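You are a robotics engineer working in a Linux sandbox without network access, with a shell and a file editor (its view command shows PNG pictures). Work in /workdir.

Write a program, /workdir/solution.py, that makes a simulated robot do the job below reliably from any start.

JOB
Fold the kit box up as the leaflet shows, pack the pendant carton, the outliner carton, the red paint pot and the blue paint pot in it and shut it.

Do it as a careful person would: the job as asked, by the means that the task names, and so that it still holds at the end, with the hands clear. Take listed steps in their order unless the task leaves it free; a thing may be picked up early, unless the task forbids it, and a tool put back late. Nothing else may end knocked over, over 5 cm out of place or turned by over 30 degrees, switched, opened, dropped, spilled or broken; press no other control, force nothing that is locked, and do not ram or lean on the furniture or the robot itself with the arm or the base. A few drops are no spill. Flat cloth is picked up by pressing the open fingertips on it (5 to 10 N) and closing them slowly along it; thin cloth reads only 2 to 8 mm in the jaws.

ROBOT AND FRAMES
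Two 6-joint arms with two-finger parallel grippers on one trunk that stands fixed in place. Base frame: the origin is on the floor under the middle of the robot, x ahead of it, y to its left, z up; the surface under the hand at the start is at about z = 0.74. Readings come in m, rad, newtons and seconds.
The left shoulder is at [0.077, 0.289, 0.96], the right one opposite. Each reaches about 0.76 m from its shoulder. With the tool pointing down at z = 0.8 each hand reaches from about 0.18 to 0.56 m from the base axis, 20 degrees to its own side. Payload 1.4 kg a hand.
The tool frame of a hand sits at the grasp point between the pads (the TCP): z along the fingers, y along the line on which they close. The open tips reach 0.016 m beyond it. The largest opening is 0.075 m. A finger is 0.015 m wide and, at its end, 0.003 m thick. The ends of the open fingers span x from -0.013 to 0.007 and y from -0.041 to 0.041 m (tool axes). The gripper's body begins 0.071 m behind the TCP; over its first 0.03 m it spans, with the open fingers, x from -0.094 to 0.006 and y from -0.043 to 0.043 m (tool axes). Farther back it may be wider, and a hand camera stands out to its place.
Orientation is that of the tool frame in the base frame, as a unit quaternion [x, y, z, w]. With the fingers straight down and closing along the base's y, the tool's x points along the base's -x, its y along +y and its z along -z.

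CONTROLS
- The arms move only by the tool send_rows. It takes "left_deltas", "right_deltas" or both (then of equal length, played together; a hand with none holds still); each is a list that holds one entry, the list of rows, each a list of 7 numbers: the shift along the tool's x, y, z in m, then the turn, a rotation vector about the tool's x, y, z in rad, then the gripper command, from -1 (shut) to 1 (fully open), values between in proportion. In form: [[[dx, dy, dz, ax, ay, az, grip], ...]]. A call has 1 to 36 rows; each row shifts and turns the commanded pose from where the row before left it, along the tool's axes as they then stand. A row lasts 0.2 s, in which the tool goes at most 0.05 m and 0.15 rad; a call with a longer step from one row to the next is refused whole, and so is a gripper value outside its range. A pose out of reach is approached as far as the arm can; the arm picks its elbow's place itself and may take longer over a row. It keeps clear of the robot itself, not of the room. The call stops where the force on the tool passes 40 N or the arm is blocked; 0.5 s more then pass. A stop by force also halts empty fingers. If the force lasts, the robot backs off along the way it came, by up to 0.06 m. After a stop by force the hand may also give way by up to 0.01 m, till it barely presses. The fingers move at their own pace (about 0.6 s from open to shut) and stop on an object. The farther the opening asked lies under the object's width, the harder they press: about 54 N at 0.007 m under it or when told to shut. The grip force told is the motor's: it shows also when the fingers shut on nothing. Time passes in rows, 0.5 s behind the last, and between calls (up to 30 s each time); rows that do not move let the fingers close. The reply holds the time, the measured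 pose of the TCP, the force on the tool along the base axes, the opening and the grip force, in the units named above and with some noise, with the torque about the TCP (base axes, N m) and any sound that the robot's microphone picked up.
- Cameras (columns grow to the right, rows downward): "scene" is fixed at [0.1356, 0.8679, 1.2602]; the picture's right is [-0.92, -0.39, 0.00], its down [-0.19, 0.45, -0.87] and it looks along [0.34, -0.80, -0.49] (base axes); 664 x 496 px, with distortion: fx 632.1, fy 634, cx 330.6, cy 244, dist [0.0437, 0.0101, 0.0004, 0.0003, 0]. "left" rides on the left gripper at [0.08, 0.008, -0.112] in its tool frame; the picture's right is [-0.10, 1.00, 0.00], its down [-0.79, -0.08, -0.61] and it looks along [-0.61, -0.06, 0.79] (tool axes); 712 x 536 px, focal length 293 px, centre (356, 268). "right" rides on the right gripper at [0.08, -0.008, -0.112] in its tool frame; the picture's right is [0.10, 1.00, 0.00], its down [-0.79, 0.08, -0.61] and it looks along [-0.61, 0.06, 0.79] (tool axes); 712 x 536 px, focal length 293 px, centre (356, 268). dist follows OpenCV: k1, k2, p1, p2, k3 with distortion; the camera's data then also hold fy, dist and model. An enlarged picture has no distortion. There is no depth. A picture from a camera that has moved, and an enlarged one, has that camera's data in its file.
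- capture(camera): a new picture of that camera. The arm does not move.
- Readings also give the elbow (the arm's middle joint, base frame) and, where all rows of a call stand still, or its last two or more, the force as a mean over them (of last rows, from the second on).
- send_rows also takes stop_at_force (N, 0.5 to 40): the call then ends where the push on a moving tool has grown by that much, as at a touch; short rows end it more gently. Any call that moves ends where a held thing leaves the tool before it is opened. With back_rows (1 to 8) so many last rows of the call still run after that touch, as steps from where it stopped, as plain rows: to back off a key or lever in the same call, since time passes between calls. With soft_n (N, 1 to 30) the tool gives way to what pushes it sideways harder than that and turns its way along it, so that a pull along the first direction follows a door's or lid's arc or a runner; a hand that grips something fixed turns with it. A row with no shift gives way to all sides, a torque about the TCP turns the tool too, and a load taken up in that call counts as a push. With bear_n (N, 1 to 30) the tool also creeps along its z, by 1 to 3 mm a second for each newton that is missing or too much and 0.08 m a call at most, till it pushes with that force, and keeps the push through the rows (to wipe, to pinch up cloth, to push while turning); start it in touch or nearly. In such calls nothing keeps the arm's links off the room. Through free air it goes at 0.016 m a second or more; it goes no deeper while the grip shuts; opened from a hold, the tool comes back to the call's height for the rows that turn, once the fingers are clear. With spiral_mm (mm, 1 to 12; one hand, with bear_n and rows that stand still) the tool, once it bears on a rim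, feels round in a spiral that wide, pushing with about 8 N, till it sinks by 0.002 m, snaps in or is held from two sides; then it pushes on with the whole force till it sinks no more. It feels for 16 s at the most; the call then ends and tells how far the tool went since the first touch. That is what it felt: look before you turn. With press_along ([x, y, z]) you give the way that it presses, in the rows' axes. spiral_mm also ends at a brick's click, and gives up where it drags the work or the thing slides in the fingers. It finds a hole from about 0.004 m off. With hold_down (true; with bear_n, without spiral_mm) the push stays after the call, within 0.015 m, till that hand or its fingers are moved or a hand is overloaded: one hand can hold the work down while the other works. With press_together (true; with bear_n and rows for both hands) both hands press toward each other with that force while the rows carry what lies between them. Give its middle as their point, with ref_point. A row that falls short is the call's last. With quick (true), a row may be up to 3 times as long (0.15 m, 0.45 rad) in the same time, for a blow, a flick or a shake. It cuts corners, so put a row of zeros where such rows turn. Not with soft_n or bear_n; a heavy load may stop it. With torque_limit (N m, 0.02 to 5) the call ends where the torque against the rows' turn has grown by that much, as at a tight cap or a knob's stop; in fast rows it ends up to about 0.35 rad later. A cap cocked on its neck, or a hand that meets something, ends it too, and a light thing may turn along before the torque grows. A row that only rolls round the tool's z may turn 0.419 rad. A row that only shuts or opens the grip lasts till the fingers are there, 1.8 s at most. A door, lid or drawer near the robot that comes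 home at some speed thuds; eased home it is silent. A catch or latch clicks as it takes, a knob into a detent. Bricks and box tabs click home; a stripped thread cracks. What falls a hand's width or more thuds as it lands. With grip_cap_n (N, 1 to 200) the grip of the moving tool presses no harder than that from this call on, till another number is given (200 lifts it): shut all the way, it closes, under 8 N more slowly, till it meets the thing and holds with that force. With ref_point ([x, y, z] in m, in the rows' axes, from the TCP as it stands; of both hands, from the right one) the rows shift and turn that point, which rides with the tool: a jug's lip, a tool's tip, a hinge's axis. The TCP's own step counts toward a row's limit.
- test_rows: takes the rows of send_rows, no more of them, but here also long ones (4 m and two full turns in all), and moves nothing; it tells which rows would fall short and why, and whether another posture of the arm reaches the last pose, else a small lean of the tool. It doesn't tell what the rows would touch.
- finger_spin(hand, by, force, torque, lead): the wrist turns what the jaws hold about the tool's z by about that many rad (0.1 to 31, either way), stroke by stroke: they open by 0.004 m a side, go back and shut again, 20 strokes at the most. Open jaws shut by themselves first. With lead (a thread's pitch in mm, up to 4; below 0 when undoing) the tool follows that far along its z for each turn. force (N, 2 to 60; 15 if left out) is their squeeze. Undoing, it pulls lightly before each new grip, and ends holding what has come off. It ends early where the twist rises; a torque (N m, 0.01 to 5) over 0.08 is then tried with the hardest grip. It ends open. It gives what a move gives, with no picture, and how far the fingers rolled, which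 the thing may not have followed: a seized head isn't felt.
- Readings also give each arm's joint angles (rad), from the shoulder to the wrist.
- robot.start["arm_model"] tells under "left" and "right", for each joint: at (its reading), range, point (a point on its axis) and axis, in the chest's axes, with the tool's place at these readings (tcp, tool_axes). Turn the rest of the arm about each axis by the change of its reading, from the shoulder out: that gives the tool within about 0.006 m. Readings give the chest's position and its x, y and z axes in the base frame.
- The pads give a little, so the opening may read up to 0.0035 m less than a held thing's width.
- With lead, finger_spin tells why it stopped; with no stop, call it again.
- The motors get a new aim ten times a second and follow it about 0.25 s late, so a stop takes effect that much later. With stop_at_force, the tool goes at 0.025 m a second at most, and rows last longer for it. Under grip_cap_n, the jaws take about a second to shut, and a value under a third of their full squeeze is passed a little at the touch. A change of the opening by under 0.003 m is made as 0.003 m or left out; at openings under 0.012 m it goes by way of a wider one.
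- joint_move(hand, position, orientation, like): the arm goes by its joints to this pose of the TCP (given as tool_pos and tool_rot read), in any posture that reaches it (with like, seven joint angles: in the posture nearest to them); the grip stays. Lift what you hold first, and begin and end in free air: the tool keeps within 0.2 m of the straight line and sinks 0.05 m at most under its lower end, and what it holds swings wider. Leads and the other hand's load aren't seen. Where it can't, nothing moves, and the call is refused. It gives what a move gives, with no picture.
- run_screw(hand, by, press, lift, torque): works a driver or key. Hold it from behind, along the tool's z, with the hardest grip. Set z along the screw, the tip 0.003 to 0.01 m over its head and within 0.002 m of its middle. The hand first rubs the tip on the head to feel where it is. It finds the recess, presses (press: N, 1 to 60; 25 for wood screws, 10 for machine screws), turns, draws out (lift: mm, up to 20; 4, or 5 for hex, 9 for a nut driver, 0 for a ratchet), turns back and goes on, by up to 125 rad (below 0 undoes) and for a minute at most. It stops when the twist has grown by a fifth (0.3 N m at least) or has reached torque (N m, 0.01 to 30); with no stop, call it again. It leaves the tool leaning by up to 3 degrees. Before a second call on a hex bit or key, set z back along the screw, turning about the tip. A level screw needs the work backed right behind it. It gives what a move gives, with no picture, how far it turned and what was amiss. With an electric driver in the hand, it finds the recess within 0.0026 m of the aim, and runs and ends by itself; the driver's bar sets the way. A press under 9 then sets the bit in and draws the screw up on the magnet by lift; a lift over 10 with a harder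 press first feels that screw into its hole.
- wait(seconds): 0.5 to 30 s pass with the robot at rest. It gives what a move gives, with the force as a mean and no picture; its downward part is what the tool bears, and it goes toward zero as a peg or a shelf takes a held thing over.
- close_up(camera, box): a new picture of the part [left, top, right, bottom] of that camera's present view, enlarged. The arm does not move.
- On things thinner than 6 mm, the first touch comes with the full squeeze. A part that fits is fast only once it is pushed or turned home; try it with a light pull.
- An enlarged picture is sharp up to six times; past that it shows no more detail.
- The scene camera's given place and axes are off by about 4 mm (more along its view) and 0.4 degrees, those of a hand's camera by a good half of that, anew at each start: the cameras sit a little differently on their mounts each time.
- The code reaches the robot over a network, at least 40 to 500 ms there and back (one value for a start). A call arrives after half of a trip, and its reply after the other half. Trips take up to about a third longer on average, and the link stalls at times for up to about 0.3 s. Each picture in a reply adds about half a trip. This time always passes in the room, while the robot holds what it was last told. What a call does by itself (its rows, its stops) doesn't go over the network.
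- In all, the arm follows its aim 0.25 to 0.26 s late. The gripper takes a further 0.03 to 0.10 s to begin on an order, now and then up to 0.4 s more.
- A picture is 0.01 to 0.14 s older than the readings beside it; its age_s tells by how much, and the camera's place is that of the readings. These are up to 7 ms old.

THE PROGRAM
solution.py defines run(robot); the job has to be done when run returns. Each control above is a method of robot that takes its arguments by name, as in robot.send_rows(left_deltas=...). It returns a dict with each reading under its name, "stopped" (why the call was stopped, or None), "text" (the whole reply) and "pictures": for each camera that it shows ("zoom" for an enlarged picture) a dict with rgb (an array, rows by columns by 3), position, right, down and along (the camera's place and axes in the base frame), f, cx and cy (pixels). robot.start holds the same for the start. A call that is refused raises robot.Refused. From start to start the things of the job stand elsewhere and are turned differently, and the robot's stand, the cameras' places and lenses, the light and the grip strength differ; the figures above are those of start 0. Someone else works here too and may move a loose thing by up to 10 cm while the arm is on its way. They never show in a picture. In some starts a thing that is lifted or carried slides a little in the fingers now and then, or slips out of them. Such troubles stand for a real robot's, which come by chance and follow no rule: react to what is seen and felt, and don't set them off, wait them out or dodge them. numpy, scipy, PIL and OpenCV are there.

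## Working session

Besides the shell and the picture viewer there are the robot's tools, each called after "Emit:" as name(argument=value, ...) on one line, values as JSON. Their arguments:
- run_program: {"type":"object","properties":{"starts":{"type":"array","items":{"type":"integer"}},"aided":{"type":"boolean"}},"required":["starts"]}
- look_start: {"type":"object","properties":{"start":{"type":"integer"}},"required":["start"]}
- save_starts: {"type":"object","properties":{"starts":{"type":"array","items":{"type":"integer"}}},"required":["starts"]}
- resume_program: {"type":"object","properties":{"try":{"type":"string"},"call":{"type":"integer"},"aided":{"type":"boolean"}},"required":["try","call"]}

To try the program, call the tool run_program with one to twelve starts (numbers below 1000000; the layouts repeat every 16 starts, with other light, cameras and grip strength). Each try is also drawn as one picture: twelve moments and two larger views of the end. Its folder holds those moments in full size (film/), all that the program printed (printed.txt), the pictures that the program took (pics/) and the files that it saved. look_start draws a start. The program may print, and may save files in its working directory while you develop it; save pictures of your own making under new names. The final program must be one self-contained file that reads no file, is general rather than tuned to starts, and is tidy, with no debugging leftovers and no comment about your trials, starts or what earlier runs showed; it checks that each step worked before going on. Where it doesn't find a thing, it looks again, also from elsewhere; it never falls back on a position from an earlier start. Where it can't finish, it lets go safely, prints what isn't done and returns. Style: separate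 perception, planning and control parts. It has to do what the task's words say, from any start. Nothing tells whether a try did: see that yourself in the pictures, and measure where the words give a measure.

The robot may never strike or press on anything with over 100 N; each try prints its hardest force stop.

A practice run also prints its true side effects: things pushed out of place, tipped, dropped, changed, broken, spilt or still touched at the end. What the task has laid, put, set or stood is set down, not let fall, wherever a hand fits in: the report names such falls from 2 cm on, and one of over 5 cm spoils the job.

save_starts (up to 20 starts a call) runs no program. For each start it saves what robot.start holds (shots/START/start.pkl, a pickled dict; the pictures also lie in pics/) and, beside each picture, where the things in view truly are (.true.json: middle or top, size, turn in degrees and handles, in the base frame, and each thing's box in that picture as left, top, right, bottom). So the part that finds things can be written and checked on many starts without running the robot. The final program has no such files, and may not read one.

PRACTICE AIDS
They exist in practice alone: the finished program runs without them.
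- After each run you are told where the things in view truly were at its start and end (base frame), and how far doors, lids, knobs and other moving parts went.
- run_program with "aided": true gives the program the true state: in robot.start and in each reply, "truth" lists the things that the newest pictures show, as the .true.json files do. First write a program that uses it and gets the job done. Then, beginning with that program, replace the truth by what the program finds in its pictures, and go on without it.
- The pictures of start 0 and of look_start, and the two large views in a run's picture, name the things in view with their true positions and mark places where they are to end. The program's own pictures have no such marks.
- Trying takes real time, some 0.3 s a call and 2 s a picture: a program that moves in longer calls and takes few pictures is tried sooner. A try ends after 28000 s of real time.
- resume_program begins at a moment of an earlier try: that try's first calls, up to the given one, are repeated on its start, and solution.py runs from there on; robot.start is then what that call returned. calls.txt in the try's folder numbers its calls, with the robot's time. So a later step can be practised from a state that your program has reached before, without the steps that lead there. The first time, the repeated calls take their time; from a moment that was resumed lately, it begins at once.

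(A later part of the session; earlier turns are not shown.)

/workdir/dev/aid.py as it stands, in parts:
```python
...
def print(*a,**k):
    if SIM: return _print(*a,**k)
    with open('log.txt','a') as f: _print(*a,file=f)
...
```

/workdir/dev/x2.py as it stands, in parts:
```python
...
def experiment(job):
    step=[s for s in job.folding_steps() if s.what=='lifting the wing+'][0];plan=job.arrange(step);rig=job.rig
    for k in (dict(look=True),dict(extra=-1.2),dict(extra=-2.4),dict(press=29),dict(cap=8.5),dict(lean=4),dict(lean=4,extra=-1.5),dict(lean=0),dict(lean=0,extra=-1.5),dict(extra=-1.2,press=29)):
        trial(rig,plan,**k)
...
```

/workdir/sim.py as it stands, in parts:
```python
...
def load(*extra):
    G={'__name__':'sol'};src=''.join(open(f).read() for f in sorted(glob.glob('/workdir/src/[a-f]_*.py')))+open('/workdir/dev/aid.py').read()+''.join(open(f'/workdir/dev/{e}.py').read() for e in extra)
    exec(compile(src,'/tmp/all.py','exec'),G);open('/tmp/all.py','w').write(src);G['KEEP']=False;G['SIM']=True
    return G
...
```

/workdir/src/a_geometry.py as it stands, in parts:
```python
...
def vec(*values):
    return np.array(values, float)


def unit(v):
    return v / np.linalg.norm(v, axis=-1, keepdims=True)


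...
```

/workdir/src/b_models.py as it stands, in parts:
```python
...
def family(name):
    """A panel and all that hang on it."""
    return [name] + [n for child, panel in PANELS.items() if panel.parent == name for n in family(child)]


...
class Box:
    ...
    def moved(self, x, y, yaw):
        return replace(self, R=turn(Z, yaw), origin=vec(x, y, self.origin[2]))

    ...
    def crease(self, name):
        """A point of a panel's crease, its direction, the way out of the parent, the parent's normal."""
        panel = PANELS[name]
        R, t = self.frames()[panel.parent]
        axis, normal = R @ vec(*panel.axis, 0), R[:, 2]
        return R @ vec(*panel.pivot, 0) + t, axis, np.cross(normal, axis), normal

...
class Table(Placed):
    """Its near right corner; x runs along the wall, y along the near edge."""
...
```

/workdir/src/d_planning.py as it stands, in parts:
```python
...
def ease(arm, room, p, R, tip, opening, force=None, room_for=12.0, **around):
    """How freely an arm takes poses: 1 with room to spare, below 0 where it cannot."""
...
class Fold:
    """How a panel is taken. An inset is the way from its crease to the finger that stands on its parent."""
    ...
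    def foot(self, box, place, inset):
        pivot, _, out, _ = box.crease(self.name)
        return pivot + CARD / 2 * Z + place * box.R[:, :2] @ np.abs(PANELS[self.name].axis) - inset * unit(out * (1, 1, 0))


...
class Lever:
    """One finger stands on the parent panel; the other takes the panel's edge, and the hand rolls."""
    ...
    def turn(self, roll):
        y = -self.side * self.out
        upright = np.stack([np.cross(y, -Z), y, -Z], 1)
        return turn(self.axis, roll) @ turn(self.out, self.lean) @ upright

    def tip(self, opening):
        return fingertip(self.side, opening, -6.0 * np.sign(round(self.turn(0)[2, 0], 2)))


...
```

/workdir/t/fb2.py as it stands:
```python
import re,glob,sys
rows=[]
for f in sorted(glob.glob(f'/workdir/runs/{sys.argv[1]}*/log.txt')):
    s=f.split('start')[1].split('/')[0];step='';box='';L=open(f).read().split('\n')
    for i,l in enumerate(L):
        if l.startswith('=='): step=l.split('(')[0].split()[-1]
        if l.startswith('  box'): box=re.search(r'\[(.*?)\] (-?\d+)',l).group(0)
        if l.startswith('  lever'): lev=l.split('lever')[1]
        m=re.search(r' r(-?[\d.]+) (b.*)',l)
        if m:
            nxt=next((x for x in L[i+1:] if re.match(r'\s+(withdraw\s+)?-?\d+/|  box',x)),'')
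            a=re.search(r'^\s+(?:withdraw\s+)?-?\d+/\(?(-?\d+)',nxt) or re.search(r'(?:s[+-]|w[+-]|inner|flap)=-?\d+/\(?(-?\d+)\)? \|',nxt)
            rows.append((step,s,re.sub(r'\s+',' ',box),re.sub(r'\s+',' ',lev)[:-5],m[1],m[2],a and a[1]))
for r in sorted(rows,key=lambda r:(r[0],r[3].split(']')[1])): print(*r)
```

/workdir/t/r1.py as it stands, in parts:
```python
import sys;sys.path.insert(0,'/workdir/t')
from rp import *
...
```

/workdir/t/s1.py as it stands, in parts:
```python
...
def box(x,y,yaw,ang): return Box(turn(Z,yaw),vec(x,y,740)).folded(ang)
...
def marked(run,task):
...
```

```bash
cd /workdir; cat > t/w1.py <<'E'
import sys;sys.path.insert(0,'/workdir/t')
from s1 import *
arms,room,D=marked('055_start2','lifting the wing+')
def table(name,x,y,yaw,arms=A):
    fold=Fold(name,45,(230,215,245),20,34,156,7)
    r=replace(room,box=room.box.moved(x,y,yaw),items={},table=Table(vec(200,-560,740),0))
    axis,out=(unit(e*(1,1,0)) for e in r.box.crease(name)[1:3]);res={}
    for hand,arm in arms.items():
        L=[Lever(hand,fold,pl,fold.foot(r.box,pl,27),axis,out,s,l*s) for pl in fold.places for s in(1,-1) for l in (0,4,8,12)]
        def sc(roll,w,h=0.): return ease(arm,r,np.array([l.foot+h*Z for l in L]),np.array([l.turn(roll) for l in L]),np.array([l.tip(w) for l in L]),w,None if h else -23*Z,ignore=family(name))
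        flat=np.minimum(sc(-4,75),sc(-4,75,45))
        for roll in(30,36):
            t=np.minimum(flat,np.minimum(sc(roll,62),sc(roll,20)))
            for l,v in zip(L,t):
                k=(roll,abs(l.lean)>=8)
                if v>res.get(k,(-9,))[0]: res[k]=(v,hand[0]+('+' if l.side>0 else '-'))
    return '|'.join('%4.1f%s'%(max(res[k][0],-.9),res[k][1]) for k in((30,False),(30,True),(36,True)))
for name in('wing+','wing-'):
  print(name)
  for x in(345,372,400):
    for y in(-60,-20,20,60):
        print(x,'%3d'%y,*[table(name,x,y,yaw) for yaw in(-24,-12,0,12,24,36)],sep='   ')
E
python3 t/w1.py
```

```text
wing+
345   -60   -0.6l+|-0.7l+|-0.9l+   -0.1l-|-0.4l-|-0.9l-    0.5l-| 0.2l-|-0.2l-    1.0l-| 0.9l-| 0.6l-   -0.6l-|-0.9l-|-0.9l-   -0.2r-|-0.3r-|-0.3r-
345   -20   -0.5l+|-0.6l+|-0.9l+   -0.2l-|-0.4l-|-0.9l-    0.4l-| 0.1l-|-0.3l-    1.0l-| 0.7l-| 0.4l-   -0.8l-|-0.9l-|-0.9l-   -0.9l-|-0.9l-|-0.9l+
345    20   -0.7l-|-0.5l+|-0.9l+   -0.2l+|-0.4l+|-0.9l+    0.3l-|-0.0l-|-0.5l-    0.9l-| 0.6l-| 0.2l-   -0.5l+|-0.9l+|-0.9l+   -0.9l+|-0.9l-|-0.9l-
345    60   -0.7l-|-0.5l-|-0.8l+    0.0l+|-0.3l+|-0.7l+    0.1l-|-0.1l-|-0.6l-    0.7l-| 0.4l-|-0.0l-   -0.9l-|-0.7l+|-0.5l+   -0.9l+|-0.9l+|-0.9l+Traceback (most recent call last):
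  File "/workdir/t/w1.py", line 22, in <module>
    print(x,'%3d'%y,*[table(name,x,y,yaw) for yaw in(-24,-12,0,12,24,36)],sep='   ')
                      ~~~~~^^^^^^^^^^^^^^
  File "/workdir/t/w1.py", line 17, in table
    return '|'.join('%4.1f%s'%(max(res[k][0],-.9),res[k][1]) for k in((30,False),(30,True),(36,True)))
           ~~~~~~~~^^^^^^^^^^^^^^^^^^^^^^^^^^^^^^^^^^^^^^^^^^^^^^^^^^^^^^^^^^^^^^^^^^^^^^^^^^^^^^^^^^^
  File "/workdir/t/w1.py", line 17, in <genexpr>
    return '|'.join('%4.1f%s'%(max(res[k][0],-.9),res[k][1]) for k in((30,False),(30,True),(36,True)))
                                   ~~~^^^
KeyError: (30, False)
```

```bash
cd /workdir; sed -i 's/res.get(k,(-9,))/res.get(k,(-999,))/' t/w1.py; python3 t/w1.py; python3 - <<'E'
import sys;sys.path.insert(0,'/workdir/t')
from s1 import *
print(np.degrees(A['left'].limits))
E
```

```text
wing+
345   -60   -0.6l+|-0.7l+|-0.9l+   -0.1l-|-0.4l-|-0.9l-    0.5l-| 0.2l-|-0.2l-    1.0l-| 0.9l-| 0.6l-   -0.6l-|-0.9l-|-0.9l-   -0.2r-|-0.3r-|-0.3r-
345   -20   -0.5l+|-0.6l+|-0.9l+   -0.2l-|-0.4l-|-0.9l-    0.4l-| 0.1l-|-0.3l-    1.0l-| 0.7l-| 0.4l-   -0.8l-|-0.9l-|-0.9l-   -0.9l-|-0.9l-|-0.9l+
345    20   -0.7l-|-0.5l+|-0.9l+   -0.2l+|-0.4l+|-0.9l+    0.3l-|-0.0l-|-0.5l-    0.9l-| 0.6l-| 0.2l-   -0.5l+|-0.9l+|-0.9l+   -0.9l+|-0.9l-|-0.9l-
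345    60   -0.7l-|-0.5l-|-0.8l+    0.0l+|-0.3l+|-0.7l+    0.1l-|-0.1l-|-0.6l-    0.7l-| 0.4l-|-0.0l-   -0.9l-|-0.7l+|-0.5l+   -0.9l+|-0.9l+|-0.9l+
372   -60   -0.9l+|-0.9l+|-0.9l+   -0.3l-|-0.5l-|-0.9l-    0.4l-| 0.0l-|-0.4l-    1.0l-| 0.7l-| 0.4l-    1.0l-| 0.8l-| 0.1l-   -0.9l-|-0.9l-|-0.9l-
372   -20   -0.8l-|-0.8l-|-0.9l-   -0.3l-|-0.5l-|-0.9l-    0.2l-|-0.1l-|-0.5l-    0.9l-| 0.5l-| 0.2l-    1.0l-| 0.5l-|-0.2l-   -0.9l-|-0.9l-|-0.9l-
372    20   -0.9l-|-0.9l-|-0.9l-   -0.3l+|-0.5l+|-0.9l+    0.1l-|-0.2l-|-0.6l-    0.8l-| 0.4l-| 0.0l-    0.9l-| 0.1l-|-0.6l-   -0.9l-|-0.9l-|-0.9l-
372    60   -0.9l-|-0.9l-|-0.9l-   -0.2l+|-0.4l+|-0.9l+   -0.1l-|-0.3l-|-0.8l-    0.5l-| 0.2l-|-0.2l-    0.5l-|-0.4l-|-0.3l+   -0.9l+|-0.9l+|-0.9l+
400   -60   -0.9l+|-0.9l+|-0.9l+   -0.6l-|-0.7l-|-0.9l-    0.2l-|-0.2l-|-0.6l-    0.9l-| 0.5l-| 0.1l-    1.0l-| 1.0l-| 1.0l-   -0.2l-|-0.9l-|-0.9l-
400   -20   -0.9l+|-0.9l+|-0.9l+   -0.8l-|-0.8l+|-0.9l-    0.1l-|-0.2l-|-0.7l-    0.7l-| 0.4l-|-0.0l-    1.0l-| 1.0l-| 0.8l-   -0.3l-|-0.9l-|-0.9l-
400    20   -0.9l-|-0.9l+|-0.9l+   -0.8l-|-0.8l-|-0.9l+   -0.1l-|-0.3l-|-0.8l-    0.6l-| 0.2l-|-0.2l-    1.0l-| 0.9l-| 0.6l-   -0.5l-|-0.9l-|-0.9l-
400    60   -0.9l-|-0.9l-|-0.9l-   -0.9l-|-0.9l-|-0.9l-   -0.2l-|-0.4l-|-0.9l-    0.4l-| 0.1l-|-0.4l-    1.0l-| 0.7l-| 0.4l-   -0.7l-|-0.9l-|-0.9l-
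wing-
345   -60    0.7l+| 0.6l-|-0.4l-    1.0l-| 1.0l-| 0.7l+   -0.1l-|-0.1l-|-0.1l-   -0.9l-|-0.9l-|-0.9l-   -0.9r+|-0.9r+|-0.9l-   -0.9r+|-0.9r+|-0.9r+
345   -20    1.0l+| 1.0l-| 0.1l-    1.0l-| 1.0l-| 1.0l-   -0.9l+|-0.9l+|-0.9l+   -0.6l-|-0.9l-|-0.9l-   -0.9l-|-0.9l-|-0.9l-   -0.9r+|-0.9l-|-0.9l-
345    20    1.0l+| 1.0l+| 0.4l-    1.0l-| 1.0l-| 1.0l-   -0.9l+|-0.9l+|-0.9l+   -0.2l-|-0.4l-|-0.4l-   -0.9l-|-0.9l-|-0.9l-   -0.9l-|-0.9l-|-0.9l-
345    60    1.0l-| 1.0l-| 0.7l-    1.0l-| 1.0l-| 1.0l-   -0.9l+|-0.9l+|-0.9l+   -0.9l+|-0.9l+|-0.9l+   -0.9l-|-0.9l-|-0.9l-   -0.9l-|-0.9l-|-0.9l-
372   -60    0.0l+|-0.0l-|-0.9l+    1.0l+| 1.0l+| 0.3l+    1.0l+| 0.3l+| 0.3l+   -0.9l-|-0.9l-|-0.9l-   -0.9r+|-0.9l+|-0.9l+   -0.6r+|-0.7r+|-0.9l-
372   -20    0.5l+| 0.4l-|-0.7l-    1.0l+| 1.0l+| 0.5l+    0.7l+| 0.0l+| 0.0l+   -0.3l-|-0.8l-|-0.8l-   -0.9l-|-0.9l-|-0.9l-   -0.9l-|-0.9l-|-0.9l-
372    20    0.8l+| 0.8l-|-0.2l-    1.0l+| 1.0l+| 0.7l-    0.4l+|-0.2l+|-0.2l+   -0.2l-|-0.1l-|-0.1l-   -0.9l-|-0.9l-|-0.9l-   -0.9l+|-0.9l-|-0.9l-
372    60    1.0l+| 1.0l-| 0.1l-    1.0l+| 1.0l+| 0.8l-    0.1l+|-0.4l+|-0.4l+   -0.9l+|-0.9l+|-0.9l+   -0.4l-|-0.9l-|-0.9l-   -0.9l-|-0.9l-|-0.9l-
400   -60   -0.9l+|-0.9l+|-0.9l+    0.6l-| 0.6l+|-0.4l+    1.0l+| 1.0l+| 1.0l+    0.6l+|-0.2l+|-0.2l+   -0.9l+|-0.9l+|-0.9l+   -0.4r+|-0.9r+|-0.9l+
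400   -20   -0.3l+|-0.4l-|-0.9l+    0.8l-| 0.8l+|-0.2l+    1.0l+| 1.0l+| 1.0l+    0.4l+|-0.4l+|-0.4l+   -0.9l+|-0.9l+|-0.9l+   -0.9l+|-0.9l+|-0.9l+
400    20    0.2l+| 0.1l-|-0.9l+    1.0l+| 1.0l-| 0.0l-    1.0l+| 1.0l+| 1.0l+    0.2l+|-0.2l-|-0.2l-   -0.9l-|-0.9l-|-0.9l-   -0.9l+|-0.9l+|-0.9l+
400    60    0.5l+| 0.4l-|-0.8l-    1.0l+| 1.0l-| 0.2l-    1.0l+| 1.0l+| 1.0l+   -0.1l+|-0.9l+|-0.9l+   -0.2l-|-0.8l-|-0.8l-   -0.9l+|-0.9l+|-0.9l+
[[-148.   -88.    25.8  -88.     2.  -118. ]
 [ 173.   118.   175.    88.   178.   118. ]]
```

```bash
cd /workdir; python3 t/fb2.py 05[2-5] | grep '^side' | cut -c1-110 | awk '{print}' | head -70
```

```text
side+ 8   right [56 50] -1 -12 30 -2.3 b66/7 65/15/25 60/7/26 19
side+ 11 [374 38] 0  left [56 50] -1 0 30 -2.7 b64/13 63/10/20 59/8/19 19
side+ 10   left [56 0] -1 0 42 -2.7 b64/12 64/9/23 50/0/21 15
side+ 2   left [56 25] -1 12 36 -2.8 b66/9 66/14/21 61/8/22 18
side+ 4   left [ 56 -50] -1 12 36 -2.1 b66/11 66/8/22 52/0/20 13
side+ 9   left [56 50] -1 12 36 -2.7 b64/14 63/12/21 60/8/20 18
side+ 15 [376 41] 12  left [56 50] -1 8 36 -2.6 b64/10 63/7/21 46/0/20 2
side+ 6 [426 58] 30  left [56 50] -1 8 42 -2.2 b65/8 64/12/21 48/0/21 13
side+ 3 [373 37] -11  right [ 56 -50] 1 -4 36 -2.0 b68/14 68/10/22 59/4/19 14
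side+ 0 [374 36] -12  right [ 56 -50] 1 0 30 -2.7 b68/8 68/13/20 57/0/19 13
side+ 14   right [ 56 -50] 1 0 42 -2.1 b67/11 67/9/22 52/0/25 14
side+ 1 [372 39] -12  right [ 56 -50] 1 4 30 -1.6 b66/12 66/9/20 62/8/19 18
side- 15   right [-56 -50] -1 -12 25 -2.7 b66/15 65/12/25 60/8/26 15
side- 9 [374 40] -12  right [-56 25] -1 -12 30 -1.9 b67/9 67/13/26 62/9/27 20
side- 8 [375 -31] -168  left [-56 -50] -1 -4 36 -2.8 b66/9 63/10/20 56/5/19 13
side- 0   left [-56 0] -1 0 30 -1.4 b66/9 66/15/26 49/0/26 1
side- 0 [390 135] -17  left [-56 50] -1 0 30 -2.8 b62/12 61/9/27 52/6/24 12
side- 14 [338 119] -30  left [-56 50] -1 12 36 -3.2 b64/11 64/8/26 47/0/24 None
side- 4 [369 44] 0  left [-56 50] 1 -8 30 -2.6 b65/9 64/13/25 55/6/24 12
side- 2 [371 35] 0  left [-56 25] 1 -8 36 -2.1 b66/14 65/12/25 61/8/24 19
side- 11   left [-56 50] 1 0 36 -2.9 b68/12 67/10/27 63/9/26 21
side- 10 [321 194] 78  left [-56 0] 1 0 42 -2.8 b68/8 67/14/23 62/8/26 20
side- 6   left [-56 25] 1 0 42 -2.8 b68/14 67/11/25 61/6/25 15
side- 1   left [-56 50] 1 12 25 -2.8 b67/11 66/8/27 63/10/28 16
side- 3   left [-56 50] 1 4 30 -2.5 b66/12 65/9/26 50/0/24 3
side- 3 [474 111] 11  left [-56 50] 1 4 30 -2.7 b66/14 65/10/25 57/6/26 14
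```

```bash
cd /workdir; grep -A14 "packing the outliner" runs/055_start0/log.txt | cut -c1-150; cat > t/i1.py <<'E'
import sys;sys.path.insert(0,'/workdir/t')
from s1 import *
ims=[]
for r in('055_start0','055_start4','055_start9'):
    D=pickle.load(open(f'/workdir/runs/{r}/data.pkl','rb'))
    S=[s for s in D['shots'] if 'outliner' in s['step'] and s['pic']['rgb'] is not None]
    for s in (S[0],S[-1]):
        im=cv2.imdecode(s['pic']['rgb'],1)[...,::-1];ims.append(im[60:400,130:580])
cv2.imwrite('/tmp/m.png',np.vstack([np.hstack(ims[0::2]),np.hstack(ims[1::2])]))
E
python3 t/i1.py
```

```text
== packing the outliner carton (call 1005, t 2520, real 1454)
  carry outl right 0.89 [ 387 -299] (10 -12,-2) -> [409  32 743] (77 -3,-12)
    seen (array([ 2, -5]), np.int64(0)) w44.9 true [0 3 0] 0
    seen (array([ 3, -3]), np.int64(0)) w27.4 true [-1 -2 -1] 0
    seen (array([-1,  2]), np.int64(0)) w36.4 true [-5  2  0] 0
  carry outl left 0.66 [407  34] (-103 -8,2) -> [408  32 743] (-102 -8,2)
    seen (array([ 3, -4]), np.int64(0)) w44.4 true [-4  0  0] 0
    seen (array([ 4, -2]), np.int64(0)) w27.5 true [2 3 5] 8
    seen (array([3, 3]), np.int64(0)) w36.5 true [-2  4  0] 0
  carry outl right 0.37 [416  33] (78 -10,-10) -> [413  30 743] (78 -10,-10)
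    seen (array([ 0, -1]), np.int64(0)) w44.2 true [-5  1  0] 0
    seen (array([ 3, -3]), np.int64(0)) w28.5 true [-1  1 -2] 1
    seen (array([1, 1]), np.int64(0)) w36.4 true [-3  2  0] 0
== packing the red paint pot (call 1073, t 2635, real 1524)
  carry red  right 0.40 [590  -9] (28 -25,-22) -> [327  -2 743] (105 16,-30)
```

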